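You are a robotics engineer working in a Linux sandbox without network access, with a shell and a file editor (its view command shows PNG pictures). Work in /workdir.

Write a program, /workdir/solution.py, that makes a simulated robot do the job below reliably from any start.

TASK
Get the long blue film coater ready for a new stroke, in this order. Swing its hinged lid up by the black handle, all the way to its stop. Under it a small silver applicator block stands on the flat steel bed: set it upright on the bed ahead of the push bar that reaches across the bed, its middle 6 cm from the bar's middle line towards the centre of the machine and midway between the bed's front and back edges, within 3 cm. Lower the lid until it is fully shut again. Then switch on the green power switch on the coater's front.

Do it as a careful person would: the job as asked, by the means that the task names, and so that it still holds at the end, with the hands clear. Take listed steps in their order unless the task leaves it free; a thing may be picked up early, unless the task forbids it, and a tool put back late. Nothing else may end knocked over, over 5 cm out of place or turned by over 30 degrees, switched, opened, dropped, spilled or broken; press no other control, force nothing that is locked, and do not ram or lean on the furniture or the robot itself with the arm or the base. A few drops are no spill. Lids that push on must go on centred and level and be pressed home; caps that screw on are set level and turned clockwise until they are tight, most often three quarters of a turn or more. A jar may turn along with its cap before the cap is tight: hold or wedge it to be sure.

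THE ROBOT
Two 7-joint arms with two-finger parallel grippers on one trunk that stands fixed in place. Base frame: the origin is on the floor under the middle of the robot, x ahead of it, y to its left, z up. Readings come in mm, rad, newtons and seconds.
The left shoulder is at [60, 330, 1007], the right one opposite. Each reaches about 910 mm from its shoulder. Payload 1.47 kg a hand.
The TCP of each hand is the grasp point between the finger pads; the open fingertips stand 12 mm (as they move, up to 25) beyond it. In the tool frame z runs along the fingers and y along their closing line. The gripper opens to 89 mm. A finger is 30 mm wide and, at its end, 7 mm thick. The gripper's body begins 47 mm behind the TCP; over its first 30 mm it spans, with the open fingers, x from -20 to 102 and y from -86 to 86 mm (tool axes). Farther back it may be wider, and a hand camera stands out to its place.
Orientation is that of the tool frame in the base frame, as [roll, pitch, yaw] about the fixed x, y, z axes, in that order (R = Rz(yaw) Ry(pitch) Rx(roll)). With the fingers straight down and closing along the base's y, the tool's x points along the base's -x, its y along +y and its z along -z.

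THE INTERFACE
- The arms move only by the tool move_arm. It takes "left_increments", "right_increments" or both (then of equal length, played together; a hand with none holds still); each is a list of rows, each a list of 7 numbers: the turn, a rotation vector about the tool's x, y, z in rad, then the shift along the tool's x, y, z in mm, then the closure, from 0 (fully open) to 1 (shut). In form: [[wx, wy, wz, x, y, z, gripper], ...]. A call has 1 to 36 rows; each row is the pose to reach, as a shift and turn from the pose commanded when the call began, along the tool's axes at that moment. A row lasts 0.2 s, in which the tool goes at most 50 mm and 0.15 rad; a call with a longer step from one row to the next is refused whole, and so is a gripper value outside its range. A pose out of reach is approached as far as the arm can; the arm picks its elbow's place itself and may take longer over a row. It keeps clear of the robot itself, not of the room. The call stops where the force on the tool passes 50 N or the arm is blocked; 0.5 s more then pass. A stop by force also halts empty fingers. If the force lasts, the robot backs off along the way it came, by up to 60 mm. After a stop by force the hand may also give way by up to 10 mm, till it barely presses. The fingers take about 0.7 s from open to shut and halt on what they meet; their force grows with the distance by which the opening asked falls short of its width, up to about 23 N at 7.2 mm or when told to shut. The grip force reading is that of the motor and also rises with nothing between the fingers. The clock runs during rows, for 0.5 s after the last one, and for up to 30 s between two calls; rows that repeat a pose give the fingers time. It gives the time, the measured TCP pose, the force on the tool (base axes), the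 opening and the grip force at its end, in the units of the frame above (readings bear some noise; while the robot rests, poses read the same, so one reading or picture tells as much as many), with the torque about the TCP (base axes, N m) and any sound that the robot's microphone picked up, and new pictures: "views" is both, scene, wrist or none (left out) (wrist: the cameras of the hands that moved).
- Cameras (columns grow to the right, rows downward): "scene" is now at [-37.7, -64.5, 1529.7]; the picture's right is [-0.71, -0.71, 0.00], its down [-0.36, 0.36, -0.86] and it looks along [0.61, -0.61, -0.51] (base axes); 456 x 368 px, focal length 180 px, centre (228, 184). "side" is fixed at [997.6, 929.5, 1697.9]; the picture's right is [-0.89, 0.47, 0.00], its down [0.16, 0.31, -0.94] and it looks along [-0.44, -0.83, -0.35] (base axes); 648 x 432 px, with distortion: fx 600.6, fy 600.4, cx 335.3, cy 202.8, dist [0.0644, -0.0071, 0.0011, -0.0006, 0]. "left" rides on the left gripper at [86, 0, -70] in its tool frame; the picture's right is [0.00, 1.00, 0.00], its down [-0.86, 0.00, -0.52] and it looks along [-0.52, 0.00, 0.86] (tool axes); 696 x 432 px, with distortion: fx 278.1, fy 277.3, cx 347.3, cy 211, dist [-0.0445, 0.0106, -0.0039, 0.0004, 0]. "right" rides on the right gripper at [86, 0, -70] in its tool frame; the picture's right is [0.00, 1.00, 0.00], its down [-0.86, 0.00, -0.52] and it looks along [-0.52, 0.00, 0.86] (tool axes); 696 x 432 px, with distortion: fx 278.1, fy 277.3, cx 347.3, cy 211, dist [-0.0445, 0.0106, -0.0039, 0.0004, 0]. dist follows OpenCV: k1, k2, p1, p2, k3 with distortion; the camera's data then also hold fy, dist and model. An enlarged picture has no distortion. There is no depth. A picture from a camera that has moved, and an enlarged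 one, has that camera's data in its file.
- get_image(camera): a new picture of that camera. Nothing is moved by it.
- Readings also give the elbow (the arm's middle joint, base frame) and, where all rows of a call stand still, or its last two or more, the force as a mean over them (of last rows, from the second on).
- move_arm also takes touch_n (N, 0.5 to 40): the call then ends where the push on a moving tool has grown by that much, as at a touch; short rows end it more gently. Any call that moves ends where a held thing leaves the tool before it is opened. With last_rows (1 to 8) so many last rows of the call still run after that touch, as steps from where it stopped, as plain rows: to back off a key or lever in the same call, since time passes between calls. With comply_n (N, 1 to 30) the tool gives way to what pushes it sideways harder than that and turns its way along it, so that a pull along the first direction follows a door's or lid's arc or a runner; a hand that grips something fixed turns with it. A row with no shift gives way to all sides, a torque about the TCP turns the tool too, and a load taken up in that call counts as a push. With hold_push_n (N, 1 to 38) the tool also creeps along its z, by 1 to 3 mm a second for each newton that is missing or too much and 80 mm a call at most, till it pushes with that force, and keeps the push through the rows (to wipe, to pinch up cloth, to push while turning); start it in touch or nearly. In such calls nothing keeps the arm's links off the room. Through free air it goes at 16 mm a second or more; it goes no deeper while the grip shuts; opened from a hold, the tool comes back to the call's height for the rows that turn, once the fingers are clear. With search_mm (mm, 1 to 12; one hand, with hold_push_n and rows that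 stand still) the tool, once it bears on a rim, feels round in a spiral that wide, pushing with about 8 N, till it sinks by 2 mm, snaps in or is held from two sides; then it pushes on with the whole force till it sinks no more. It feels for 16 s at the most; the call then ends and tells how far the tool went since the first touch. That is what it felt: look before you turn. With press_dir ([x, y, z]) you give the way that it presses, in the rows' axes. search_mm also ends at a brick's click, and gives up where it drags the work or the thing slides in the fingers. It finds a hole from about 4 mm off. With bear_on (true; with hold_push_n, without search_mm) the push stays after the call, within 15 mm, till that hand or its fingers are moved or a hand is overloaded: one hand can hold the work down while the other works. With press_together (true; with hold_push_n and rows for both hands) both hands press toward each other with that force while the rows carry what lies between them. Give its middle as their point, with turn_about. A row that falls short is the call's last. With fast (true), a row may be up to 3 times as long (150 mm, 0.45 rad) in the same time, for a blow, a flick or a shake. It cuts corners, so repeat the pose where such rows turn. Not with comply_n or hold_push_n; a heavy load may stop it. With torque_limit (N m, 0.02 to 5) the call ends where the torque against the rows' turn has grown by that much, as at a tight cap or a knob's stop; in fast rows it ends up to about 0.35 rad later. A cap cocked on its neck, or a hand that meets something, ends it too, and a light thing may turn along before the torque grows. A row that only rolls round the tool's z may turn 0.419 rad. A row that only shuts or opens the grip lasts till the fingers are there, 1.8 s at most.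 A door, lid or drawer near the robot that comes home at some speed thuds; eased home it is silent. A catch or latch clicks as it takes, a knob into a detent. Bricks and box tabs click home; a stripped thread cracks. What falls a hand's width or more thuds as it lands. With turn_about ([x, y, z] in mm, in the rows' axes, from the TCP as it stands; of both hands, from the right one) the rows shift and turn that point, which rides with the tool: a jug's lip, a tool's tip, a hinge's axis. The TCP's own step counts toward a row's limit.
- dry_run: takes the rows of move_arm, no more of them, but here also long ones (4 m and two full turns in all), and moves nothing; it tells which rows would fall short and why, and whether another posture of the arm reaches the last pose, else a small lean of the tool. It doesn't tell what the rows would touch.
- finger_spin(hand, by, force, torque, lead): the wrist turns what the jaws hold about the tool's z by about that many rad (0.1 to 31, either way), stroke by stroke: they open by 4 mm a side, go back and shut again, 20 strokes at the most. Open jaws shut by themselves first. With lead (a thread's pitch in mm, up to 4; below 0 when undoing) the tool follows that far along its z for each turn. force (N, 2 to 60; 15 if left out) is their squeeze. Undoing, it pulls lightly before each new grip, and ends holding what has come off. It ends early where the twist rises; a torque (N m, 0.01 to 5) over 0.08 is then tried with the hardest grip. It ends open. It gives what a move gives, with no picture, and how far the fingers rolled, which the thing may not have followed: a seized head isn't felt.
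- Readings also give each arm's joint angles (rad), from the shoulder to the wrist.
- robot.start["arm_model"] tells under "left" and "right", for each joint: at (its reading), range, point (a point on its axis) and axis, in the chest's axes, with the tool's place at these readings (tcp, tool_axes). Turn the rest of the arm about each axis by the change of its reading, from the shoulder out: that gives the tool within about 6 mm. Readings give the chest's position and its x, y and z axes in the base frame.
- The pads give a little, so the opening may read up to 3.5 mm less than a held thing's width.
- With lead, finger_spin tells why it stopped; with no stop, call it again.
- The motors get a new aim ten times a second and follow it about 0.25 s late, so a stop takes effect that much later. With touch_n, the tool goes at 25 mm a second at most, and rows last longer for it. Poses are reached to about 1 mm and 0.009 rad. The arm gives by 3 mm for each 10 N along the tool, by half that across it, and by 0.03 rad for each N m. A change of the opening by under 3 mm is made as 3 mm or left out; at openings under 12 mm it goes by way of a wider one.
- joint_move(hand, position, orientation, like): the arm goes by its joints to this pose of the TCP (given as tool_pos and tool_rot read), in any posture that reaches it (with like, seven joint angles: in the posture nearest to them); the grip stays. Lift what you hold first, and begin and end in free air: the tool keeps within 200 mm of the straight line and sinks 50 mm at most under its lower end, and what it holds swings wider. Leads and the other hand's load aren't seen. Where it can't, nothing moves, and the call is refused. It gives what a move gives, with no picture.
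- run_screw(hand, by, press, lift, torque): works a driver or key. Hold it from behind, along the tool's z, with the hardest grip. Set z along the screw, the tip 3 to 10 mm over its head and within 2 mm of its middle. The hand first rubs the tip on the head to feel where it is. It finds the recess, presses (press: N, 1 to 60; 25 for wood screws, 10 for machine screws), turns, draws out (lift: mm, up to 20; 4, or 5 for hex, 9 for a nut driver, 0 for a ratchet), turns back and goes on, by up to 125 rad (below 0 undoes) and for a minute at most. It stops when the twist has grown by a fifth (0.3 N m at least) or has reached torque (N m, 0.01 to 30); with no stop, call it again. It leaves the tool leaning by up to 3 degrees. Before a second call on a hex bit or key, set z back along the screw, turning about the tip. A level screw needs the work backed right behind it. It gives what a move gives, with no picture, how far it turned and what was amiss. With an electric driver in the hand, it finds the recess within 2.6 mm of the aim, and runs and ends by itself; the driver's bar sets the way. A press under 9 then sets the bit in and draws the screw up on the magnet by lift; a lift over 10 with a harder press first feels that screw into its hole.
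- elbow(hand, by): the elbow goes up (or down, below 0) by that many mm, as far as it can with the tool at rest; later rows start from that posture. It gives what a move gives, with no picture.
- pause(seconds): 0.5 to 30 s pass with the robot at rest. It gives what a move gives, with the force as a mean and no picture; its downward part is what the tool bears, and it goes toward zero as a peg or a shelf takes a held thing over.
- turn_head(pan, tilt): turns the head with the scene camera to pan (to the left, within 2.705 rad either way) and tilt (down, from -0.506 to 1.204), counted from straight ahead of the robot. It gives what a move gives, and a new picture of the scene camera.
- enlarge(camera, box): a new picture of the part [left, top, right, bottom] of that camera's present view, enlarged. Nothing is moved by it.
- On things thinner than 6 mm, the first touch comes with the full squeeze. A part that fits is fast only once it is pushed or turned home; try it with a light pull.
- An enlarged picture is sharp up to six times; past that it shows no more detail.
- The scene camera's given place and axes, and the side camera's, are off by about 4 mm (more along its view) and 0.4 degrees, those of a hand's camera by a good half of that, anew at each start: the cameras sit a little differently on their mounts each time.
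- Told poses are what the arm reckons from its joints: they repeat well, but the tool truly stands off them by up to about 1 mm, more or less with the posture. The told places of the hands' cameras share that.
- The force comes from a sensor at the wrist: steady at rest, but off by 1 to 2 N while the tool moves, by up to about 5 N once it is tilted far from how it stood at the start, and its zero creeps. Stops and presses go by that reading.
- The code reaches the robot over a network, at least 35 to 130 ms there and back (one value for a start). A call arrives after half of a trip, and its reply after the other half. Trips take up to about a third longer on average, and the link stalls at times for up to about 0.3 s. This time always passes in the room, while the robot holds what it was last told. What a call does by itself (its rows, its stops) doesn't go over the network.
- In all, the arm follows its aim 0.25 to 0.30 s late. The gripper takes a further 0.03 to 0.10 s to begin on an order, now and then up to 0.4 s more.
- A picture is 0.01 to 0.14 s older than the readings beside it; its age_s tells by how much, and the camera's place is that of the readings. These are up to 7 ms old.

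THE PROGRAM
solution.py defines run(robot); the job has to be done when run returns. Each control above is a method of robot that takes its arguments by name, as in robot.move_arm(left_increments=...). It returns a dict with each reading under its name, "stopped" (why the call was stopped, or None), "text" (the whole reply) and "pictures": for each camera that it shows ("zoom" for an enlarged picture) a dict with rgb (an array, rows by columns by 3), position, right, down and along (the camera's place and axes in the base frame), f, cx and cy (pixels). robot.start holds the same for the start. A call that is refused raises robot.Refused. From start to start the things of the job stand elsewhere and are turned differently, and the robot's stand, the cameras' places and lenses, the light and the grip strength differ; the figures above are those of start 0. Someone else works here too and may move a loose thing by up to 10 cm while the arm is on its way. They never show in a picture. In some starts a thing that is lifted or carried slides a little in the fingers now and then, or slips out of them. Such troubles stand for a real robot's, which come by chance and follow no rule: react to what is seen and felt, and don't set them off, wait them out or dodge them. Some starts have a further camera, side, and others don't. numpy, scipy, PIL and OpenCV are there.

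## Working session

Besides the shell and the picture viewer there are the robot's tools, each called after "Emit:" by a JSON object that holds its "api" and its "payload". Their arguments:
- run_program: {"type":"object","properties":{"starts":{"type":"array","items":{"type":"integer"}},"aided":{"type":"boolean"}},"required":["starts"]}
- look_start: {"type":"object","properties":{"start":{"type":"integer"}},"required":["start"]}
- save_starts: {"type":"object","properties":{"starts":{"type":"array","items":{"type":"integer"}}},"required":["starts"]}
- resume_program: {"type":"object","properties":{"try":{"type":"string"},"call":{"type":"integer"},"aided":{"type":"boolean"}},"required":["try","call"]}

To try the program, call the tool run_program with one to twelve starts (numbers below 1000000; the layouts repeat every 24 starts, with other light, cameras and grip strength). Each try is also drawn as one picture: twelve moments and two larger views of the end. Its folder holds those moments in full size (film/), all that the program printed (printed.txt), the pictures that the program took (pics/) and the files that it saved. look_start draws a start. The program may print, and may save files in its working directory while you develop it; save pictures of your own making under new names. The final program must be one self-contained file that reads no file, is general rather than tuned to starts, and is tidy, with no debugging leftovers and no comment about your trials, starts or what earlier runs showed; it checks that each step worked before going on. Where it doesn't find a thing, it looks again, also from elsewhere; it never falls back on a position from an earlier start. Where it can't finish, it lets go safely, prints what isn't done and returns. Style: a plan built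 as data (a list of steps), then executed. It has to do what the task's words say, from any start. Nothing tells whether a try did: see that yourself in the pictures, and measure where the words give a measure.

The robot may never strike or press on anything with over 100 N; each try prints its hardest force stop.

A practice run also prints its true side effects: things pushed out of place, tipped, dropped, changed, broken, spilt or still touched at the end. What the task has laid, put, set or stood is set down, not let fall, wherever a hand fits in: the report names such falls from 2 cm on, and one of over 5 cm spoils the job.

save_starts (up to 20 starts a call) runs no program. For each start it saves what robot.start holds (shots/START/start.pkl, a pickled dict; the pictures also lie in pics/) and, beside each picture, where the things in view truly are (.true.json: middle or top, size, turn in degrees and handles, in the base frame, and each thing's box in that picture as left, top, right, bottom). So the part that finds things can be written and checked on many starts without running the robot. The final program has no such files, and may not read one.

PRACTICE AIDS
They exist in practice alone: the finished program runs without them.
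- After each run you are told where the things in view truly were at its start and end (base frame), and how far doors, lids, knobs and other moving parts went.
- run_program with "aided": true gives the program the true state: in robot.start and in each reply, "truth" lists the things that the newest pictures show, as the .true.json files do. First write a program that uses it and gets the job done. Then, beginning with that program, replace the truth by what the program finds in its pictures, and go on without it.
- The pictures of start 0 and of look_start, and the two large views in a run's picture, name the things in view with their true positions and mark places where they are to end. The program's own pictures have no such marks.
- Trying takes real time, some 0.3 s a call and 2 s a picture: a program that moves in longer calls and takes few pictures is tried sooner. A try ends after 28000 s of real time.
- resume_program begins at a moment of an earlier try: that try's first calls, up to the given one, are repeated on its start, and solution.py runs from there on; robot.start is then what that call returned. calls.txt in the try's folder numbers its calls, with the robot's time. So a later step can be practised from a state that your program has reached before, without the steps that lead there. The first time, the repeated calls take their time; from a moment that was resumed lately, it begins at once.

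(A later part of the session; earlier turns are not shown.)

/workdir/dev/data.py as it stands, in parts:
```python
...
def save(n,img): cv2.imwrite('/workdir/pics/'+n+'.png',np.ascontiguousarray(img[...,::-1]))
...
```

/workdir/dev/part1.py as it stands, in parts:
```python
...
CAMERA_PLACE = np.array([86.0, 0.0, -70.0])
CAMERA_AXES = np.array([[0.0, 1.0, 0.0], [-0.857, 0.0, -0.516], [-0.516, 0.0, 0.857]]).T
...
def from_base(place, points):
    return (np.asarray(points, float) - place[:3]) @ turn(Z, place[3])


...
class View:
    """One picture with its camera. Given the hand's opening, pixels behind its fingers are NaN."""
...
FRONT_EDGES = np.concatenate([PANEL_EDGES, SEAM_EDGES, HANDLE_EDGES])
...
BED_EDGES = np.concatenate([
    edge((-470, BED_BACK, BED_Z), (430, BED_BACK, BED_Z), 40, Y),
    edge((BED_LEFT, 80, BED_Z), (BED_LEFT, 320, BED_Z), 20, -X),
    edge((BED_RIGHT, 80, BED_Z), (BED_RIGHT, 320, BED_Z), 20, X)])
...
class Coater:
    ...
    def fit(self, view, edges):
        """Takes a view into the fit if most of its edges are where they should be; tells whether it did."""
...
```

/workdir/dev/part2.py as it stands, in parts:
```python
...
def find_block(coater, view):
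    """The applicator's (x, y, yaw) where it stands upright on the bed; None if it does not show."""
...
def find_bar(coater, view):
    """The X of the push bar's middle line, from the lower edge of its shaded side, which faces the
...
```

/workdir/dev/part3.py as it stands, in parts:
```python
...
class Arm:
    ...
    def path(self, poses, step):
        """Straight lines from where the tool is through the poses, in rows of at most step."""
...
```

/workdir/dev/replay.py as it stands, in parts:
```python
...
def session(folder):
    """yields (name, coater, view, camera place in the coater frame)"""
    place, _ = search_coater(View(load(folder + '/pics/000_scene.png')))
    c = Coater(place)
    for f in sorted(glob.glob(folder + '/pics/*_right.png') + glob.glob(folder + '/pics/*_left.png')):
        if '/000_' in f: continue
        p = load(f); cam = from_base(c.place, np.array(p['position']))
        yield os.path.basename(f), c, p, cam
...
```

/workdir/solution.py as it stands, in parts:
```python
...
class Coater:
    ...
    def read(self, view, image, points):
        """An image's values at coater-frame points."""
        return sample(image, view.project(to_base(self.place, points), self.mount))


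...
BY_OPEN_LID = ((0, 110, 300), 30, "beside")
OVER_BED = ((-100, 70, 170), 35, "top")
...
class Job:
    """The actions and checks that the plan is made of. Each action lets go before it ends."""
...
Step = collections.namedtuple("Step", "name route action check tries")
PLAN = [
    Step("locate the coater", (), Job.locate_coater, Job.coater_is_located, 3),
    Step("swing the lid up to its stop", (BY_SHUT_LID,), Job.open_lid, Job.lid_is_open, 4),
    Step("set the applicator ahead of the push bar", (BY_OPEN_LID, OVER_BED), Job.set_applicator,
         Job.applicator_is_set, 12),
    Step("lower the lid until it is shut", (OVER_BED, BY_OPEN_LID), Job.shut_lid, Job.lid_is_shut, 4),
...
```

Emit:
{"api": "run_program", "payload": {"starts": [720000,720001,720002,720003,720004,720005,720006,720007,720008,720009,720010,720011]}}

```text
start 720000: the program ran to its end; ended at 136 s after 68 calls; force stops 0; side effects: none; picture: runs/025_start720000/film.png
truly, at the start (base frame, mm): film coater lid middle [610.0, -547.0, 1128.0], turned to -0.0 degrees (shut 0.0, open 75.0); film coater power switch middle [601.0, -219.0, 892.0], turned to -12.0 degrees (shut -12.0, open 12.0); film coater speed dial middle [341.0, -468.0, 906.0], turned to 0.0 degrees (shut 0.0, open 120.0); film coater home button middle [412.0, -400.0, 885.0], slid to -0.0 (shut 0.0, open 2.0); film coater coat button middle [443.0, -369.0, 885.0], slid to -0.0 (shut 0.0, open 2.0); film coater vacuum button middle [473.0, -339.0, 885.0], slid to -0.0 (shut 0.0, open 2.0); film coater heat button middle [543.0, -272.0, 874.0], slid to -0.0 (shut 0.0, open 2.0)
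truly, at the end (base frame, mm): film coater lid middle [610.0, -547.0, 1128.0], turned to -0.0 degrees (shut 0.0, open 75.0); film coater power switch middle [601.0, -219.0, 892.0], turned to 12.0 degrees (shut -12.0, open 12.0); film coater coat button middle [443.0, -369.0, 885.0], slid to -0.0 (shut 0.0, open 2.0); film coater home button middle [412.0, -400.0, 885.0], slid to -0.0 (shut 0.0, open 2.0); film coater speed dial middle [341.0, -468.0, 906.0], turned to 0.0 degrees (shut 0.0, open 120.0); film coater vacuum button middle [473.0, -339.0, 885.0], slid to -0.0 (shut 0.0, open 2.0); film coater heat button middle [543.0, -272.0, 874.0], slid to -0.0 (shut 0.0, open 2.0)
truly, parts that move: film coater lid turns from 0 (shut) to 75 (open) degrees: -0 at the start, -0 to 75 on the way, -0 at the end; film coater power switch turns from -12 (shut) to 12 (open) degrees: -12 at the start, -12 to 12 on the way, 12 at the end; film coater speed dial turns from 0 (shut) to 120 (open) degrees: 0 at the start, 0 to 0 on the way, 0 at the end; film coater home button slides from 0 (shut) to 2 (open) mm: -0 at the start, -0 to -0 on the way, -0 at the end; film coater coat button slides from 0 (shut) to 2 (open) mm: -0 at the start, -0 to -0 on the way, -0 at the end; film coater vacuum button slides from 0 (shut) to 2 (open) mm: -0 at the start, -0 to -0 on the way, -0 at the end; film coater heat button slides from 0 (shut) to 2 (open) mm: -0 at the start, -0 to -0 on the way, -0 at the end; film coater push bar slides from 0 (shut) to 200 (open) mm: 0 at the start, 0 to 0 on the way, 0 at the end
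Done: locate the coater.
Done: swing the lid up to its stop.
The applicator stands 1 mm from its place.
Done: set the applicator ahead of the push bar.
Done: lower the lid until it is shut.
Done: switch on the power.

start 720001: the program ran to its end; ended at 133 s after 73 calls; force stops 0; side effects: none; picture: runs/025_start720001/film.png
truly, at the start (base frame, mm): film coater lid middle [575.0, -582.0, 1128.0], turned to -0.0 degrees (shut 0.0, open 75.0); film coater power switch middle [566.0, -255.0, 892.0], turned to -12.0 degrees (shut -12.0, open 12.0); film coater coat button middle [407.0, -405.0, 885.0], slid to -0.0 (shut 0.0, open 2.0); film coater home button middle [377.0, -435.0, 885.0], slid to -0.0 (shut 0.0, open 2.0); film coater vacuum button middle [438.0, -374.0, 885.0], slid to -0.0 (shut 0.0, open 2.0); film coater speed dial middle [306.0, -504.0, 906.0], turned to 0.0 degrees (shut 0.0, open 120.0); film coater heat button middle [507.0, -308.0, 874.0], slid to -0.0 (shut 0.0, open 2.0)
truly, at the end (base frame, mm): film coater lid middle [575.0, -582.0, 1128.0], turned to -0.0 degrees (shut 0.0, open 75.0); film coater power switch middle [566.0, -255.0, 892.0], turned to 12.0 degrees (shut -12.0, open 12.0); film coater coat button middle [407.0, -405.0, 885.0], slid to -0.0 (shut 0.0, open 2.0); film coater home button middle [377.0, -435.0, 885.0], slid to -0.0 (shut 0.0, open 2.0); film coater vacuum button middle [438.0, -374.0, 885.0], slid to -0.0 (shut 0.0, open 2.0); film coater speed dial middle [306.0, -504.0, 906.0], turned to 0.0 degrees (shut 0.0, open 120.0); film coater heat button middle [507.0, -308.0, 874.0], slid to -0.0 (shut 0.0, open 2.0)
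truly, parts that move: film coater lid turns from 0 (shut) to 75 (open) degrees: -0 at the start, -0 to 75 on the way, -0 at the end; film coater power switch turns from -12 (shut) to 12 (open) degrees: -12 at the start, -12 to 12 on the way, 12 at the end; film coater coat button slides from 0 (shut) to 2 (open) mm: -0 at the start, -0 to -0 on the way, -0 at the end; film coater home button slides from 0 (shut) to 2 (open) mm: -0 at the start, -0 to -0 on the way, -0 at the end; film coater vacuum button slides from 0 (shut) to 2 (open) mm: -0 at the start, -0 to -0 on the way, -0 at the end; film coater speed dial turns from 0 (shut) to 120 (open) degrees: 0 at the start, 0 to 0 on the way, 0 at the end; film coater heat button slides from 0 (shut) to 2 (open) mm: -0 at the start, -0 to -0 on the way, -0 at the end; film coater push bar slides from 0 (shut) to 200 (open) mm: 0 at the start, 0 to 0 on the way, 0 at the end
Done: locate the coater.
Done: swing the lid up to its stop.
The applicator stands 2 mm from its place.
Done: set the applicator ahead of the push bar.
Done: lower the lid until it is shut.
Done: switch on the power.

start 720002: the program ran to its end; ended at 129 s after 68 calls; force stops 0; side effects: none; picture: runs/025_start720002/film.png
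truly, at the start (base frame, mm): film coater lid middle [610.0, -547.0, 1128.0], turned to -0.0 degrees (shut 0.0, open 75.0); film coater power switch middle [601.0, -219.0, 892.0], turned to -12.0 degrees (shut -12.0, open 12.0); film coater speed dial middle [341.0, -468.0, 906.0], turned to 0.0 degrees (shut 0.0, open 120.0); film coater home button middle [412.0, -400.0, 885.0], slid to -0.0 (shut 0.0, open 2.0); film coater coat button middle [443.0, -369.0, 885.0], slid to -0.0 (shut 0.0, open 2.0); film coater vacuum button middle [473.0, -339.0, 885.0], slid to -0.0 (shut 0.0, open 2.0); film coater heat button middle [543.0, -272.0, 874.0], slid to -0.0 (shut 0.0, open 2.0)
truly, at the end (base frame, mm): film coater lid middle [610.0, -547.0, 1128.0], turned to -0.0 degrees (shut 0.0, open 75.0); film coater power switch middle [601.0, -219.0, 892.0], turned to 12.0 degrees (shut -12.0, open 12.0); film coater coat button middle [443.0, -369.0, 885.0], slid to -0.0 (shut 0.0, open 2.0); film coater home button middle [412.0, -400.0, 885.0], slid to -0.0 (shut 0.0, open 2.0); film coater vacuum button middle [473.0, -339.0, 885.0], slid to -0.0 (shut 0.0, open 2.0); film coater speed dial middle [341.0, -468.0, 906.0], turned to 0.0 degrees (shut 0.0, open 120.0); film coater heat button middle [543.0, -272.0, 874.0], slid to -0.0 (shut 0.0, open 2.0)
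truly, parts that move: film coater lid turns from 0 (shut) to 75 (open) degrees: -0 at the start, -0 to 75 on the way, -0 at the end; film coater power switch turns from -12 (shut) to 12 (open) degrees: -12 at the start, -12 to 12 on the way, 12 at the end; film coater speed dial turns from 0 (shut) to 120 (open) degrees: 0 at the start, 0 to 0 on the way, 0 at the end; film coater home button slides from 0 (shut) to 2 (open) mm: -0 at the start, -0 to -0 on the way, -0 at the end; film coater coat button slides from 0 (shut) to 2 (open) mm: -0 at the start, -0 to -0 on the way, -0 at the end; film coater vacuum button slides from 0 (shut) to 2 (open) mm: -0 at the start, -0 to -0 on the way, -0 at the end; film coater heat button slides from 0 (shut) to 2 (open) mm: -0 at the start, -0 to -0 on the way, -0 at the end; film coater push bar slides from 0 (shut) to 200 (open) mm: 0 at the start, 0 to 0 on the way, 0 at the end
Done: locate the coater.
Done: swing the lid up to its stop.
The applicator stands 3 mm from its place.
Done: set the applicator ahead of the push bar.
Done: lower the lid until it is shut.
Done: switch on the power.

start 720003: the program ran to its end; ended at 134 s after 69 calls; force stops 0; side effects: none; picture: runs/025_start720003/film.png
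truly, at the start (base frame, mm): film coater lid middle [575.0, -582.0, 1128.0], turned to -0.0 degrees (shut 0.0, open 75.0); film coater power switch middle [566.0, -255.0, 892.0], turned to -12.0 degrees (shut -12.0, open 12.0); film coater coat button middle [407.0, -405.0, 885.0], slid to -0.0 (shut 0.0, open 2.0); film coater home button middle [377.0, -435.0, 885.0], slid to -0.0 (shut 0.0, open 2.0); film coater vacuum button middle [438.0, -374.0, 885.0], slid to -0.0 (shut 0.0, open 2.0); film coater speed dial middle [306.0, -504.0, 906.0], turned to 0.0 degrees (shut 0.0, open 120.0); film coater heat button middle [507.0, -308.0, 874.0], slid to -0.0 (shut 0.0, open 2.0)
truly, at the end (base frame, mm): film coater lid middle [575.0, -582.0, 1128.0], turned to -0.0 degrees (shut 0.0, open 75.0); film coater power switch middle [566.0, -255.0, 892.0], turned to 12.0 degrees (shut -12.0, open 12.0); film coater coat button middle [407.0, -405.0, 885.0], slid to -0.0 (shut 0.0, open 2.0); film coater home button middle [377.0, -435.0, 885.0], slid to -0.0 (shut 0.0, open 2.0); film coater vacuum button middle [438.0, -374.0, 885.0], slid to -0.0 (shut 0.0, open 2.0); film coater speed dial middle [306.0, -504.0, 906.0], turned to 0.0 degrees (shut 0.0, open 120.0); film coater heat button middle [507.0, -308.0, 874.0], slid to -0.0 (shut 0.0, open 2.0)
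truly, parts that move: film coater lid turns from 0 (shut) to 75 (open) degrees: -0 at the start, -0 to 75 on the way, -0 at the end; film coater power switch turns from -12 (shut) to 12 (open) degrees: -12 at the start, -12 to 12 on the way, 12 at the end; film coater coat button slides from 0 (shut) to 2 (open) mm: -0 at the start, -0 to -0 on the way, -0 at the end; film coater home button slides from 0 (shut) to 2 (open) mm: -0 at the start, -0 to -0 on the way, -0 at the end; film coater vacuum button slides from 0 (shut) to 2 (open) mm: -0 at the start, -0 to -0 on the way, -0 at the end; film coater speed dial turns from 0 (shut) to 120 (open) degrees: 0 at the start, 0 to 0 on the way, 0 at the end; film coater heat button slides from 0 (shut) to 2 (open) mm: -0 at the start, -0 to -0 on the way, -0 at the end; film coater push bar slides from 0 (shut) to 200 (open) mm: 0 at the start, 0 to 0 on the way, 0 at the end
Done: locate the coater.
Done: swing the lid up to its stop.
The applicator stands 2 mm from its place.
Done: set the applicator ahead of the push bar.
Done: lower the lid until it is shut.
Done: switch on the power.

start 720004: the program ran to its end; ended at 131 s after 68 calls; force stops 0; side effects: none; picture: runs/025_start720004/film.png
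truly, at the start (base frame, mm): film coater lid middle [547.0, 610.0, 1128.0], turned to -0.0 degrees (shut 0.0, open 75.0); film coater power switch middle [219.0, 601.0, 892.0], turned to -12.0 degrees (shut -12.0, open 12.0); film coater heat button middle [272.0, 543.0, 874.0], slid to -0.0 (shut 0.0, open 2.0); film coater vacuum button middle [339.0, 473.0, 885.0], slid to -0.0 (shut 0.0, open 2.0)
truly, at the end (base frame, mm): film coater lid middle [547.0, 610.0, 1128.0], turned to -0.0 degrees (shut 0.0, open 75.0); film coater power switch middle [219.0, 601.0, 892.0], turned to 12.0 degrees (shut -12.0, open 12.0); film coater coat button middle [369.0, 443.0, 885.0], slid to -0.0 (shut 0.0, open 2.0); film coater home button middle [400.0, 412.0, 885.0], slid to -0.0 (shut 0.0, open 2.0); film coater speed dial middle [468.0, 341.0, 906.0], turned to 0.0 degrees (shut 0.0, open 120.0); film coater vacuum button middle [339.0, 473.0, 885.0], slid to -0.0 (shut 0.0, open 2.0); film coater heat button middle [272.0, 543.0, 874.0], slid to -0.0 (shut 0.0, open 2.0)
truly, parts that move: film coater lid turns from 0 (shut) to 75 (open) degrees: -0 at the start, -0 to 75 on the way, -0 at the end; film coater power switch turns from -12 (shut) to 12 (open) degrees: -12 at the start, -12 to 12 on the way, 12 at the end; film coater heat button slides from 0 (shut) to 2 (open) mm: -0 at the start, -0 to -0 on the way, -0 at the end; film coater vacuum button slides from 0 (shut) to 2 (open) mm: -0 at the start, -0 to -0 on the way, -0 at the end; film coater speed dial turns from 0 (shut) to 120 (open) degrees: 0 at the start, 0 to 0 on the way, 0 at the end; film coater coat button slides from 0 (shut) to 2 (open) mm: -0 at the start, -0 to -0 on the way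, -0 at the end; film coater home button slides from 0 (shut) to 2 (open) mm: -0 at the start, -0 to -0 on the way, -0 at the end; film coater push bar slides from 0 (shut) to 200 (open) mm: 0 at the start, 0 to 0 on the way, 0 at the end
Done: locate the coater.
Done: swing the lid up to its stop.
The applicator stands 1 mm from its place.
Done: set the applicator ahead of the push bar.
Done: lower the lid until it is shut.
Done: switch on the power.

start 720005: the program ran to its end; ended at 125 s after 69 calls; force stops 0; side effects: none; picture: runs/025_start720005/film.png
truly, at the start (base frame, mm): film coater lid middle [575.0, -582.0, 1128.0], turned to -0.0 degrees (shut 0.0, open 75.0); film coater power switch middle [566.0, -255.0, 892.0], turned to -12.0 degrees (shut -12.0, open 12.0); film coater coat button middle [407.0, -405.0, 885.0], slid to -0.0 (shut 0.0, open 2.0); film coater home button middle [377.0, -435.0, 885.0], slid to -0.0 (shut 0.0, open 2.0); film coater vacuum button middle [438.0, -374.0, 885.0], slid to -0.0 (shut 0.0, open 2.0); film coater speed dial middle [306.0, -504.0, 906.0], turned to 0.0 degrees (shut 0.0, open 120.0); film coater heat button middle [507.0, -308.0, 874.0], slid to -0.0 (shut 0.0, open 2.0)
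truly, at the end (base frame, mm): film coater lid middle [575.0, -582.0, 1128.0], turned to -0.0 degrees (shut 0.0, open 75.0); film coater power switch middle [566.0, -255.0, 892.0], turned to 12.0 degrees (shut -12.0, open 12.0); film coater coat button middle [407.0, -405.0, 885.0], slid to -0.0 (shut 0.0, open 2.0); film coater home button middle [377.0, -435.0, 885.0], slid to -0.0 (shut 0.0, open 2.0); film coater speed dial middle [306.0, -504.0, 906.0], turned to 0.0 degrees (shut 0.0, open 120.0); film coater vacuum button middle [438.0, -374.0, 885.0], slid to -0.0 (shut 0.0, open 2.0); film coater heat button middle [507.0, -308.0, 874.0], slid to -0.0 (shut 0.0, open 2.0)
truly, parts that move: film coater lid turns from 0 (shut) to 75 (open) degrees: -0 at the start, -0 to 75 on the way, -0 at the end; film coater power switch turns from -12 (shut) to 12 (open) degrees: -12 at the start, -12 to 12 on the way, 12 at the end; film coater coat button slides from 0 (shut) to 2 (open) mm: -0 at the start, -0 to -0 on the way, -0 at the end; film coater home button slides from 0 (shut) to 2 (open) mm: -0 at the start, -0 to -0 on the way, -0 at the end; film coater vacuum button slides from 0 (shut) to 2 (open) mm: -0 at the start, -0 to -0 on the way, -0 at the end; film coater speed dial turns from 0 (shut) to 120 (open) degrees: 0 at the start, 0 to 0 on the way, 0 at the end; film coater heat button slides from 0 (shut) to 2 (open) mm: -0 at the start, -0 to -0 on the way, -0 at the end; film coater push bar slides from 0 (shut) to 200 (open) mm: 0 at the start, 0 to 0 on the way, 0 at the end
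Done: locate the coater.
Done: swing the lid up to its stop.
The applicator stands 2 mm from its place.
Done: set the applicator ahead of the push bar.
Done: lower the lid until it is shut.
Done: switch on the power.

start 720006: the program ran to its end; ended at 129 s after 69 calls; force stops 0; side effects: none; picture: runs/025_start720006/film.png
truly, at the start (base frame, mm): film coater lid middle [575.0, -582.0, 1128.0], turned to -0.0 degrees (shut 0.0, open 75.0); film coater power switch middle [566.0, -255.0, 892.0], turned to -12.0 degrees (shut -12.0, open 12.0); film coater coat button middle [407.0, -405.0, 885.0], slid to -0.0 (shut 0.0, open 2.0); film coater home button middle [377.0, -435.0, 885.0], slid to -0.0 (shut 0.0, open 2.0); film coater vacuum button middle [438.0, -374.0, 885.0], slid to -0.0 (shut 0.0, open 2.0); film coater speed dial middle [306.0, -504.0, 906.0], turned to 0.0 degrees (shut 0.0, open 120.0); film coater heat button middle [507.0, -308.0, 874.0], slid to -0.0 (shut 0.0, open 2.0)
truly, at the end (base frame, mm): film coater lid middle [575.0, -582.0, 1128.0], turned to -0.0 degrees (shut 0.0, open 75.0); film coater power switch middle [566.0, -255.0, 892.0], turned to 12.0 degrees (shut -12.0, open 12.0); film coater coat button middle [407.0, -405.0, 885.0], slid to -0.0 (shut 0.0, open 2.0); film coater home button middle [377.0, -435.0, 885.0], slid to -0.0 (shut 0.0, open 2.0); film coater vacuum button middle [438.0, -374.0, 885.0], slid to -0.0 (shut 0.0, open 2.0); film coater speed dial middle [306.0, -504.0, 906.0], turned to 0.0 degrees (shut 0.0, open 120.0); film coater heat button middle [507.0, -308.0, 874.0], slid to -0.0 (shut 0.0, open 2.0)
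truly, parts that move: film coater lid turns from 0 (shut) to 75 (open) degrees: -0 at the start, -0 to 75 on the way, -0 at the end; film coater power switch turns from -12 (shut) to 12 (open) degrees: -12 at the start, -12 to 12 on the way, 12 at the end; film coater coat button slides from 0 (shut) to 2 (open) mm: -0 at the start, -0 to -0 on the way, -0 at the end; film coater home button slides from 0 (shut) to 2 (open) mm: -0 at the start, -0 to -0 on the way, -0 at the end; film coater vacuum button slides from 0 (shut) to 2 (open) mm: -0 at the start, -0 to -0 on the way, -0 at the end; film coater speed dial turns from 0 (shut) to 120 (open) degrees: 0 at the start, 0 to 0 on the way, 0 at the end; film coater heat button slides from 0 (shut) to 2 (open) mm: -0 at the start, -0 to -0 on the way, -0 at the end; film coater push bar slides from 0 (shut) to 200 (open) mm: 0 at the start, 0 to 0 on the way, 0 at the end
Done: locate the coater.
Done: swing the lid up to its stop.
The applicator stands 2 mm from its place.
Done: set the applicator ahead of the push bar.
Done: lower the lid until it is shut.
Done: switch on the power.

start 720007: the program ran to its end; ended at 149 s after 84 calls; force stops 0; side effects: none; picture: runs/025_start720007/film.png
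truly, at the start (base frame, mm): film coater lid middle [575.0, -582.0, 1128.0], turned to -0.0 degrees (shut 0.0, open 75.0); film coater power switch middle [566.0, -255.0, 892.0], turned to -12.0 degrees (shut -12.0, open 12.0); film coater coat button middle [407.0, -405.0, 885.0], slid to -0.0 (shut 0.0, open 2.0); film coater home button middle [377.0, -435.0, 885.0], slid to -0.0 (shut 0.0, open 2.0); film coater vacuum button middle [438.0, -374.0, 885.0], slid to -0.0 (shut 0.0, open 2.0); film coater speed dial middle [306.0, -504.0, 906.0], turned to 0.0 degrees (shut 0.0, open 120.0); film coater heat button middle [507.0, -308.0, 874.0], slid to -0.0 (shut 0.0, open 2.0)
truly, at the end (base frame, mm): film coater lid middle [575.0, -582.0, 1128.0], turned to -0.0 degrees (shut 0.0, open 75.0); film coater power switch middle [566.0, -255.0, 892.0], turned to 12.0 degrees (shut -12.0, open 12.0); film coater coat button middle [407.0, -405.0, 885.0], slid to -0.0 (shut 0.0, open 2.0); film coater home button middle [377.0, -435.0, 885.0], slid to -0.0 (shut 0.0, open 2.0); film coater speed dial middle [306.0, -504.0, 906.0], turned to 0.0 degrees (shut 0.0, open 120.0); film coater vacuum button middle [438.0, -374.0, 885.0], slid to -0.0 (shut 0.0, open 2.0); film coater heat button middle [507.0, -308.0, 874.0], slid to -0.0 (shut 0.0, open 2.0)
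truly, parts that move: film coater lid turns from 0 (shut) to 75 (open) degrees: -0 at the start, -0 to 75 on the way, -0 at the end; film coater power switch turns from -12 (shut) to 12 (open) degrees: -12 at the start, -12 to 12 on the way, 12 at the end; film coater coat button slides from 0 (shut) to 2 (open) mm: -0 at the start, -0 to -0 on the way, -0 at the end; film coater home button slides from 0 (shut) to 2 (open) mm: -0 at the start, -0 to -0 on the way, -0 at the end; film coater vacuum button slides from 0 (shut) to 2 (open) mm: -0 at the start, -0 to -0 on the way, -0 at the end; film coater speed dial turns from 0 (shut) to 120 (open) degrees: 0 at the start, 0 to 0 on the way, 0 at the end; film coater heat button slides from 0 (shut) to 2 (open) mm: -0 at the start, -0 to -0 on the way, -0 at the end; film coater push bar slides from 0 (shut) to 200 (open) mm: 0 at the start, 0 to 0 on the way, 0 at the end
Done: locate the coater.
Done: swing the lid up to its stop.
Could not yet set the applicator ahead of the push bar: the hand was stopped on its way.
The applicator stands 3 mm from its place.
Done: set the applicator ahead of the push bar.
Done: lower the lid until it is shut.
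Done: switch on the power.

start 720008: the program ran to its end; ended at 131 s after 69 calls; force stops 0; side effects: none; picture: runs/025_start720008/film.png
truly, at the start (base frame, mm): film coater lid middle [575.0, -582.0, 1128.0], turned to -0.0 degrees (shut 0.0, open 75.0); film coater power switch middle [566.0, -255.0, 892.0], turned to -12.0 degrees (shut -12.0, open 12.0); film coater coat button middle [407.0, -405.0, 885.0], slid to -0.0 (shut 0.0, open 2.0); film coater home button middle [377.0, -435.0, 885.0], slid to -0.0 (shut 0.0, open 2.0); film coater vacuum button middle [438.0, -374.0, 885.0], slid to -0.0 (shut 0.0, open 2.0); film coater speed dial middle [306.0, -504.0, 906.0], turned to 0.0 degrees (shut 0.0, open 120.0); film coater heat button middle [507.0, -308.0, 874.0], slid to -0.0 (shut 0.0, open 2.0)
truly, at the end (base frame, mm): film coater lid middle [575.0, -582.0, 1128.0], turned to -0.0 degrees (shut 0.0, open 75.0); film coater power switch middle [566.0, -255.0, 892.0], turned to 12.0 degrees (shut -12.0, open 12.0); film coater coat button middle [407.0, -405.0, 885.0], slid to -0.0 (shut 0.0, open 2.0); film coater home button middle [377.0, -435.0, 885.0], slid to -0.0 (shut 0.0, open 2.0); film coater speed dial middle [306.0, -504.0, 906.0], turned to 0.0 degrees (shut 0.0, open 120.0); film coater vacuum button middle [438.0, -374.0, 885.0], slid to -0.0 (shut 0.0, open 2.0); film coater heat button middle [507.0, -308.0, 874.0], slid to -0.0 (shut 0.0, open 2.0)
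truly, parts that move: film coater lid turns from 0 (shut) to 75 (open) degrees: -0 at the start, -0 to 75 on the way, -0 at the end; film coater power switch turns from -12 (shut) to 12 (open) degrees: -12 at the start, -12 to 12 on the way, 12 at the end; film coater coat button slides from 0 (shut) to 2 (open) mm: -0 at the start, -0 to -0 on the way, -0 at the end; film coater home button slides from 0 (shut) to 2 (open) mm: -0 at the start, -0 to -0 on the way, -0 at the end; film coater vacuum button slides from 0 (shut) to 2 (open) mm: -0 at the start, -0 to -0 on the way, -0 at the end; film coater speed dial turns from 0 (shut) to 120 (open) degrees: 0 at the start, 0 to 0 on the way, 0 at the end; film coater heat button slides from 0 (shut) to 2 (open) mm: -0 at the start, -0 to -0 on the way, -0 at the end; film coater push bar slides from 0 (shut) to 200 (open) mm: 0 at the start, 0 to 0 on the way, 0 at the end
Done: locate the coater.
Done: swing the lid up to its stop.
The applicator stands 2 mm from its place.
Done: set the applicator ahead of the push bar.
Done: lower the lid until it is shut.
Done: switch on the power.

start 720009: the program ran to its end; ended at 133 s after 76 calls; force stops 0; side effects: none; picture: runs/025_start720009/film.png
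truly, at the start (base frame, mm): film coater lid middle [618.0, 539.0, 1128.0], turned to -0.0 degrees (shut 0.0, open 75.0); film coater power switch middle [290.0, 530.0, 892.0], turned to -12.0 degrees (shut -12.0, open 12.0); film coater vacuum button middle [410.0, 403.0, 885.0], slid to -0.0 (shut 0.0, open 2.0); film coater coat button middle [440.0, 372.0, 885.0], slid to -0.0 (shut 0.0, open 2.0); film coater home button middle [470.0, 342.0, 885.0], slid to -0.0 (shut 0.0, open 2.0); film coater heat button middle [343.0, 472.0, 874.0], slid to -0.0 (shut 0.0, open 2.0); film coater speed dial middle [539.0, 270.0, 906.0], turned to 0.0 degrees (shut 0.0, open 120.0)
truly, at the end (base frame, mm): film coater lid middle [618.0, 539.0, 1128.0], turned to -0.0 degrees (shut 0.0, open 75.0); film coater power switch middle [290.0, 530.0, 892.0], turned to 12.0 degrees (shut -12.0, open 12.0); film coater home button middle [470.0, 342.0, 885.0], slid to -0.0 (shut 0.0, open 2.0); film coater coat button middle [440.0, 372.0, 885.0], slid to -0.0 (shut 0.0, open 2.0); film coater speed dial middle [539.0, 270.0, 906.0], turned to 0.0 degrees (shut 0.0, open 120.0); film coater vacuum button middle [410.0, 403.0, 885.0], slid to -0.0 (shut 0.0, open 2.0); film coater heat button middle [343.0, 472.0, 874.0], slid to -0.0 (shut 0.0, open 2.0)
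truly, parts that move: film coater lid turns from 0 (shut) to 75 (open) degrees: -0 at the start, -0 to 75 on the way, -0 at the end; film coater power switch turns from -12 (shut) to 12 (open) degrees: -12 at the start, -12 to 12 on the way, 12 at the end; film coater vacuum button slides from 0 (shut) to 2 (open) mm: -0 at the start, -0 to -0 on the way, -0 at the end; film coater coat button slides from 0 (shut) to 2 (open) mm: -0 at the start, -0 to -0 on the way, -0 at the end; film coater home button slides from 0 (shut) to 2 (open) mm: -0 at the start, -0 to -0 on the way, -0 at the end; film coater heat button slides from 0 (shut) to 2 (open) mm: -0 at the start, -0 to -0 on the way, -0 at the end; film coater speed dial turns from 0 (shut) to 120 (open) degrees: 0 at the start, 0 to 0 on the way, 0 at the end; film coater push bar slides from 0 (shut) to 200 (open) mm: 0 at the start, 0 to 0 on the way, 0 at the end
Done: locate the coater.
Done: swing the lid up to its stop.
Could not yet set the applicator ahead of the push bar: the hand was stopped on its way.
The applicator stands 3 mm from its place.
Done: set the applicator ahead of the push bar.
Done: lower the lid until it is shut.
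Done: switch on the power.

start 720010: the program ran to its end; ended at 151 s after 84 calls; force stops 0; side effects: none; picture: runs/025_start720010/film.png
truly, at the start (base frame, mm): film coater lid middle [539.0, -618.0, 1128.0], turned to -0.0 degrees (shut 0.0, open 75.0); film coater power switch middle [530.0, -290.0, 892.0], turned to -12.0 degrees (shut -12.0, open 12.0); film coater vacuum button middle [403.0, -410.0, 885.0], slid to -0.0 (shut 0.0, open 2.0); film coater coat button middle [372.0, -440.0, 885.0], slid to -0.0 (shut 0.0, open 2.0); film coater home button middle [342.0, -470.0, 885.0], slid to -0.0 (shut 0.0, open 2.0); film coater heat button middle [472.0, -343.0, 874.0], slid to -0.0 (shut 0.0, open 2.0); film coater speed dial middle [270.0, -539.0, 906.0], turned to 0.0 degrees (shut 0.0, open 120.0)
truly, at the end (base frame, mm): film coater lid middle [539.0, -618.0, 1128.0], turned to -0.0 degrees (shut 0.0, open 75.0); film coater power switch middle [530.0, -290.0, 892.0], turned to 12.0 degrees (shut -12.0, open 12.0); film coater coat button middle [372.0, -440.0, 885.0], slid to -0.0 (shut 0.0, open 2.0); film coater home button middle [342.0, -470.0, 885.0], slid to -0.0 (shut 0.0, open 2.0); film coater vacuum button middle [403.0, -410.0, 885.0], slid to -0.0 (shut 0.0, open 2.0); film coater speed dial middle [270.0, -539.0, 906.0], turned to 0.0 degrees (shut 0.0, open 120.0); film coater heat button middle [472.0, -343.0, 874.0], slid to -0.0 (shut 0.0, open 2.0)
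truly, parts that move: film coater lid turns from 0 (shut) to 75 (open) degrees: -0 at the start, -0 to 75 on the way, -0 at the end; film coater power switch turns from -12 (shut) to 12 (open) degrees: -12 at the start, -12 to 12 on the way, 12 at the end; film coater vacuum button slides from 0 (shut) to 2 (open) mm: -0 at the start, -0 to -0 on the way, -0 at the end; film coater coat button slides from 0 (shut) to 2 (open) mm: -0 at the start, -0 to -0 on the way, -0 at the end; film coater home button slides from 0 (shut) to 2 (open) mm: -0 at the start, -0 to -0 on the way, -0 at the end; film coater heat button slides from 0 (shut) to 2 (open) mm: -0 at the start, -0 to -0 on the way, -0 at the end; film coater speed dial turns from 0 (shut) to 120 (open) degrees: 0 at the start, 0 to 0 on the way, 0 at the end; film coater push bar slides from 0 (shut) to 200 (open) mm: 0 at the start, 0 to 0 on the way, 0 at the end
Done: locate the coater.
Done: swing the lid up to its stop.
Could not yet set the applicator ahead of the push bar: the hand was stopped on its way.
The applicator stands 2 mm from its place.
Done: set the applicator ahead of the push bar.
Done: lower the lid until it is shut.
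Done: switch on the power.

start 720011: the program ran to its end; ended at 138 s after 69 calls; force stops 0; side effects: none; picture: runs/025_start720011/film.png
truly, at the start (base frame, mm): film coater lid middle [575.0, -582.0, 1128.0], turned to -0.0 degrees (shut 0.0, open 75.0); film coater power switch middle [566.0, -255.0, 892.0], turned to -12.0 degrees (shut -12.0, open 12.0); film coater coat button middle [407.0, -405.0, 885.0], slid to -0.0 (shut 0.0, open 2.0); film coater home button middle [377.0, -435.0, 885.0], slid to -0.0 (shut 0.0, open 2.0); film coater vacuum button middle [438.0, -374.0, 885.0], slid to -0.0 (shut 0.0, open 2.0); film coater speed dial middle [306.0, -504.0, 906.0], turned to 0.0 degrees (shut 0.0, open 120.0); film coater heat button middle [507.0, -308.0, 874.0], slid to -0.0 (shut 0.0, open 2.0)
truly, at the end (base frame, mm): film coater lid middle [575.0, -582.0, 1128.0], turned to -0.0 degrees (shut 0.0, open 75.0); film coater power switch middle [566.0, -255.0, 892.0], turned to 12.0 degrees (shut -12.0, open 12.0); film coater coat button middle [407.0, -405.0, 885.0], slid to -0.0 (shut 0.0, open 2.0); film coater home button middle [377.0, -435.0, 885.0], slid to -0.0 (shut 0.0, open 2.0); film coater vacuum button middle [438.0, -374.0, 885.0], slid to -0.0 (shut 0.0, open 2.0); film coater speed dial middle [306.0, -504.0, 906.0], turned to 0.0 degrees (shut 0.0, open 120.0); film coater heat button middle [507.0, -308.0, 874.0], slid to -0.0 (shut 0.0, open 2.0)
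truly, parts that move: film coater lid turns from 0 (shut) to 75 (open) degrees: -0 at the start, -0 to 75 on the way, -0 at the end; film coater power switch turns from -12 (shut) to 12 (open) degrees: -12 at the start, -12 to 12 on the way, 12 at the end; film coater coat button slides from 0 (shut) to 2 (open) mm: -0 at the start, -0 to -0 on the way, -0 at the end; film coater home button slides from 0 (shut) to 2 (open) mm: -0 at the start, -0 to -0 on the way, -0 at the end; film coater vacuum button slides from 0 (shut) to 2 (open) mm: -0 at the start, -0 to -0 on the way, -0 at the end; film coater speed dial turns from 0 (shut) to 120 (open) degrees: 0 at the start, 0 to 0 on the way, 0 at the end; film coater heat button slides from 0 (shut) to 2 (open) mm: -0 at the start, -0 to -0 on the way, -0 at the end; film coater push bar slides from 0 (shut) to 200 (open) mm: 0 at the start, 0 to 0 on the way, 0 at the end
Done: locate the coater.
Done: swing the lid up to its stop.
The applicator stands 2 mm from its place.
Done: set the applicator ahead of the push bar.
Done: lower the lid until it is shut.
Done: switch on the power.
```

```bash
cd /workdir && python dev/replay.py runs/024_start4817 | cut -c1-220; sed -n 26,42p runs/024_start4817/calls.txt | tr '\n' ';'
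```

```text
005_right.png [  -1. -148.  137.] fit True
007_right.png [   0. -129.   61.] fit True
031_right.png [-99.  72. 171.] fit True [ 384.2 -484.8 1091.9 -135. ] bar (np.float64(-364.0), array([-3.64e+02,  9.60e-01,  6.60e-01,  1.80e-01])) block [-162.  209.    0.] [0.84 0.39]
034_right.png [-161.  172.   33.] fit None [ 384.2 -484.8 1091.9 -135. ] bar None block [-163.  209.    0.] [0.69 0.43]
049_right.png [-100.   70.  170.] fit True [ 384.1 -484.8 1092.  -135.1] bar (np.float64(-364.0), array([-3.64e+02,  9.70e-01,  6.50e-01,  1.90e-01])) block [-179.  206.    0.] [0.77 0.35]
053_right.png [-178.  169.   32.] fit None [ 384.1 -484.8 1092.  -135.1] bar None block [-179.  206.    0.] [0.65 0.4 ]
069_right.png [-100.   69.  169.] fit True [ 384.1 -484.7 1092.2 -135.1] bar (np.float64(-364.5), array([-3.645e+02,  9.600e-01,  6.800e-01,  2.900e-01])) block [-305.   191.     0.5] [0.76 0.38]
094_right.png [-237. -114. -139.] fit True
102_right.png [  -0. -129.   61.] fit True
26 46.7 s move_arm;27 48.0 s move_arm;28 48.0 s get_image;29 52.1 s move_arm;30 53.3 s move_arm;31 54.7 s move_arm;32 56.2 s move_arm;33 57.4 s move_arm;34 59.0 s move_arm;35 60.5 s move_arm;36 61.9 s move_arm;37 63.5 s move_arm;38 65.3 s move_arm;39 66.8 s move_arm;40 66.9 s get_image;41 69.7 s move_arm;42 70.9 s move_arm;
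```

```bash
cd /workdir && cat > dev/final_check.py <<'E'
import sys; sys.path.insert(0,'dev')
from replay import *
tiles=[]
for d in sorted(glob.glob('runs/02[45]_start*')):
    seq=[]; last=None
    for name,c,p,cam in session(d):
        tool=np.column_stack([p['right'],p['down'],p['along']])@CAMERA_AXES.T
        tcp=from_base(c.place,np.array(p['position'])-tool@CAMERA_PLACE)
        if tcp[1]<-90 and last is None: c.fit(View(p,88.7),FRONT_EDGES)
        elif tcp[1]>50 and tcp[2]<200:
            hover=tcp[2]<70; v=View(p,74 if hover else 88.7)
            if not hover: c.fit(v,BED_EDGES); bar=find_bar(c,v); last=p
            b=find_block(c,v); seq.append(('h' if hover else 's')+str(None if b is None else b.round().astype(int).tolist()))
    print(d[9:],'from bar %.0f, off mid %.0f'%(b[0]-bar,b[1]-190.5),' '.join(seq) if len(seq)>3 else '')
    tiles.append(Image.fromarray(last['rgb']).crop((70,120,280,330)))
W=Image.new('RGB',(210*6,210*4))
for i,t in enumerate(tiles): W.paste(t,((i%6)*210,(i//6)*210))
W.save('/tmp/ends.png')
E
python dev/final_check.py; for s in 720007 720009 720010; do sed -n 27,44p runs/025_start$s/calls.txt | sed 's/ s move_arm//; s/ s get_image/ img/' | tr '\n' ';'; echo; done
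```

```text
start4812 from bar 60, off mid -0 s[-168, 254, 0] h[-241, 243, 33] h[-240, 243, 32] s[-304, 190, 0]
start4813 from bar 59, off mid 0 
start4814 from bar 60, off mid -0 
start4815 from bar 60, off mid 0 s[-235, 231, 0] h[-164, 221, 6] h[-163, 222, 5] s[-304, 191, 0]
start4816 from bar 60, off mid -2 
start4817 from bar 60, off mid 0 s[-162, 209, 0] h[-163, 209, 0] s[-179, 206, 0] h[-179, 206, 0] s[-305, 191, 0]
start4818 from bar 59, off mid -2 
start4819 from bar 58, off mid -2 
start4820 from bar 60, off mid -0 
start4821 from bar 58, off mid -0 
start4822 from bar 58, off mid -0 
start4823 from bar 58, off mid 0 
start720000 from bar 60, off mid -0 
start720001 from bar 59, off mid -2 s[-180, 192, 0] h[-136, 159, 2] h[-133, 156, 2] h[-132, 155, 3] s[-305, 189, 0]
start720002 from bar 58, off mid -2 
start720003 from bar 58, off mid -0 
start720004 from bar 59, off mid -0 
start720005 from bar 60, off mid -2 
start720006 from bar 58, off mid 0 
start720007 from bar 58, off mid 0 s[-263, 257, 2] h[-262, 257, 0] s[-272, 246, 0] h[-272, 247, 0] s[-307, 191, 0]
start720008 from bar 62, off mid -0 
start720009 from bar 60, off mid -4 s[-192, 230, 0] h[-193, 232, 0] s[-264, 180, 4] h[-266, 181, 4] s[-305, 187, 0]
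start720010 from bar 60, off mid -2 s[-125, 210, 0] h[-125, 210, 0] s[-186, 204, 2] h[-186, 205, 0] s[-304, 189, 2]
start720011 from bar 60, off mid -2 
27 47.8;28 49.1;29 49.2 img;30 53.9;31 55.1;32 56.5;33 58.1;34 59.3;35 60.8;36 62.5;37 63.7;38 66.2;39 67.5;40 69.7;41 69.8 img;42 72.5;43 74.1;44 74.1 img;
27 48.3;28 49.6;29 49.7 img;30 53.3;31 54.9;32 56.1;33 57.5;34 57.5 img;35 59.6;36 60.8;37 60.9 img;38 64.9;39 66.1;40 67.5;41 68.9;42 70.0;43 72.2;44 75.7;
27 47.7;28 49.1;29 49.2 img;30 53.2;31 54.4;32 55.8;33 57.2;34 58.5;35 61.8;36 63.2;37 64.4;38 66.0;39 67.2;40 68.7;41 68.8 img;42 70.9;43 72.3;44 72.4 img;
```

View /tmp/ends.png

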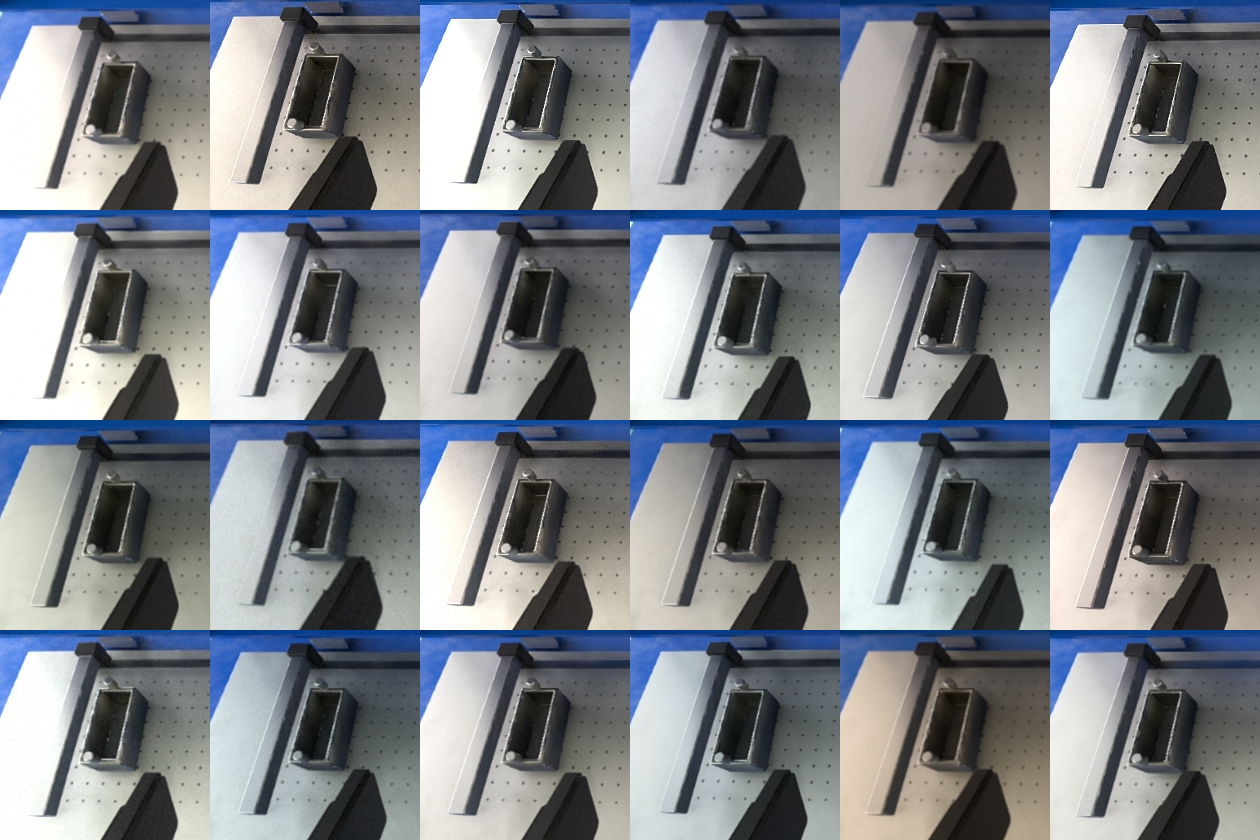

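```bash
cd /workdir && cp dev/final_v2.py solution.py && cat >> solution.py <<'E'

PLAN += [PLAN[1], Step("look again", (BY_OPEN_LID, OVER_BED), lambda job: None, Job.applicator_is_set, 1)]
E
```

```text
(no output)
```

Emit:
{"api": "run_program", "payload": {"starts": [720011], "aided": true}}

```text
start 720011: the program ran to its end; ended at 176 s after 89 calls; force stops 0; side effects: none; picture: runs/026_start720011/film.png
truly, at the start (base frame, mm): film coater lid middle [575.0, -582.0, 1128.0], turned to -0.0 degrees (shut 0.0, open 75.0); film coater power switch middle [566.0, -255.0, 892.0], turned to -12.0 degrees (shut -12.0, open 12.0); film coater coat button middle [407.0, -405.0, 885.0], slid to -0.0 (shut 0.0, open 2.0); film coater home button middle [377.0, -435.0, 885.0], slid to -0.0 (shut 0.0, open 2.0); film coater vacuum button middle [438.0, -374.0, 885.0], slid to -0.0 (shut 0.0, open 2.0); film coater speed dial middle [306.0, -504.0, 906.0], turned to 0.0 degrees (shut 0.0, open 120.0); film coater heat button middle [507.0, -308.0, 874.0], slid to -0.0 (shut 0.0, open 2.0)
truly, at the end (base frame, mm): film coater lid middle [688.0, -695.0, 1251.0], turned to 75.0 degrees (shut 0.0, open 75.0); film applicator middle [773.0, -367.0, 1050.0], turned -135.0 degrees; film coater starting mark top [767.0, -371.0, 1038.0], turned -135.0 degrees; film coater power switch middle [566.0, -255.0, 892.0], turned to 12.0 degrees (shut -12.0, open 12.0); film coater push bar middle [831.0, -343.0, 1055.0], slid to 0.0 (shut 0.0, open 200.0); film coater vacuum button middle [438.0, -374.0, 885.0], slid to -0.0 (shut 0.0, open 2.0); film coater coat button middle [407.0, -405.0, 885.0], slid to -0.0 (shut 0.0, open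 2.0); film coater heat button middle [507.0, -308.0, 874.0], slid to -0.0 (shut 0.0, open 2.0); film coater home button middle [377.0, -435.0, 885.0], slid to -0.0 (shut 0.0, open 2.0); film coater speed dial middle [306.0, -504.0, 906.0], turned to 0.0 degrees (shut 0.0, open 120.0)
truly, parts that move: film coater lid turns from 0 (shut) to 75 (open) degrees: -0 at the start, -0 to 75 on the way, 75 at the end; film coater power switch turns from -12 (shut) to 12 (open) degrees: -12 at the start, -12 to 12 on the way, 12 at the end; film coater coat button slides from 0 (shut) to 2 (open) mm: -0 at the start, -0 to -0 on the way, -0 at the end; film coater home button slides from 0 (shut) to 2 (open) mm: -0 at the start, -0 to -0 on the way, -0 at the end; film coater vacuum button slides from 0 (shut) to 2 (open) mm: -0 at the start, -0 to -0 on the way, -0 at the end; film coater speed dial turns from 0 (shut) to 120 (open) degrees: 0 at the start, 0 to 0 on the way, 0 at the end; film coater heat button slides from 0 (shut) to 2 (open) mm: -0 at the start, -0 to -0 on the way, -0 at the end; film coater push bar slides from 0 (shut) to 200 (open) mm: 0 at the start, 0 to 0 on the way, 0 at the end
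Done: locate the coater.
Done: swing the lid up to its stop.
The applicator stands 2 mm from its place.
Done: set the applicator ahead of the push bar.
Done: lower the lid until it is shut.
Done: switch on the power.
Done: swing the lid up to its stop.
The applicator stands 2 mm from its place.
Done: look again.
```

```bash
cd /workdir && cp dev/final_v2.py solution.py && md5sum solution.py runs/025_start720011/solution.py runs/024_start4812/solution.py && tail -38 solution.py
```

```text
b6ec338e9ef1d3b0d788b63a8d2296fe  solution.py
b6ec338e9ef1d3b0d788b63a8d2296fe  runs/025_start720011/solution.py
b6ec338e9ef1d3b0d788b63a8d2296fe  runs/024_start4812/solution.py

# ---------------------------------------------------------------- the plan

Step = collections.namedtuple("Step", "name route action check tries")

PLAN = [
    Step("locate the coater", (), Job.locate_coater, Job.coater_is_located, 3),
    Step("swing the lid up to its stop", (BY_SHUT_LID,), Job.open_lid, Job.lid_is_open, 4),
    Step("set the applicator ahead of the push bar", (BY_OPEN_LID, OVER_BED), Job.set_applicator,
         Job.applicator_is_set, 12),
    Step("lower the lid until it is shut", (OVER_BED, BY_OPEN_LID), Job.shut_lid, Job.lid_is_shut, 4),
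    Step("switch on the power", (BY_SHUT_LID, FRONT), Job.press_switch, Job.power_is_on, 4),
]


def perform(job, step):
    """Goes to a step's place of work and tries it until its check passes; tells whether it did."""
    route = step.route
    for _ in range(step.tries):
        try:
            job.travel(route)
            route = ()
            step.action(job)
            if step.check(job):
                return True
            print(f"Could not yet {step.name}: the check failed.")
        except (Setback, job.robot.Refused) as setback:
            print(f"Could not yet {step.name}: {setback}.")
    return False


def run(robot):
    job = Job(robot)
    for index, step in enumerate(PLAN):
        if not perform(job, step):
            print("Not done: " + "; ".join(left.name for left in PLAN[index:]) + ".")
            return
        print(f"Done: {step.name}.")
```

```bash
cd /workdir && md5sum solution.py dev/final_v2.py && python3 -c "import ast;ast.parse(open('solution.py').read());print('parses')" && wc -l solution.py && grep -nE "open\(|truth|pickle|imwrite|imread|np\.load" solution.py
```

```text
b6ec338e9ef1d3b0d788b63a8d2296fe  solution.py
b6ec338e9ef1d3b0d788b63a8d2296fe  dev/final_v2.py
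parses
911 solution.py
726:    def lid_is_open(self):
```

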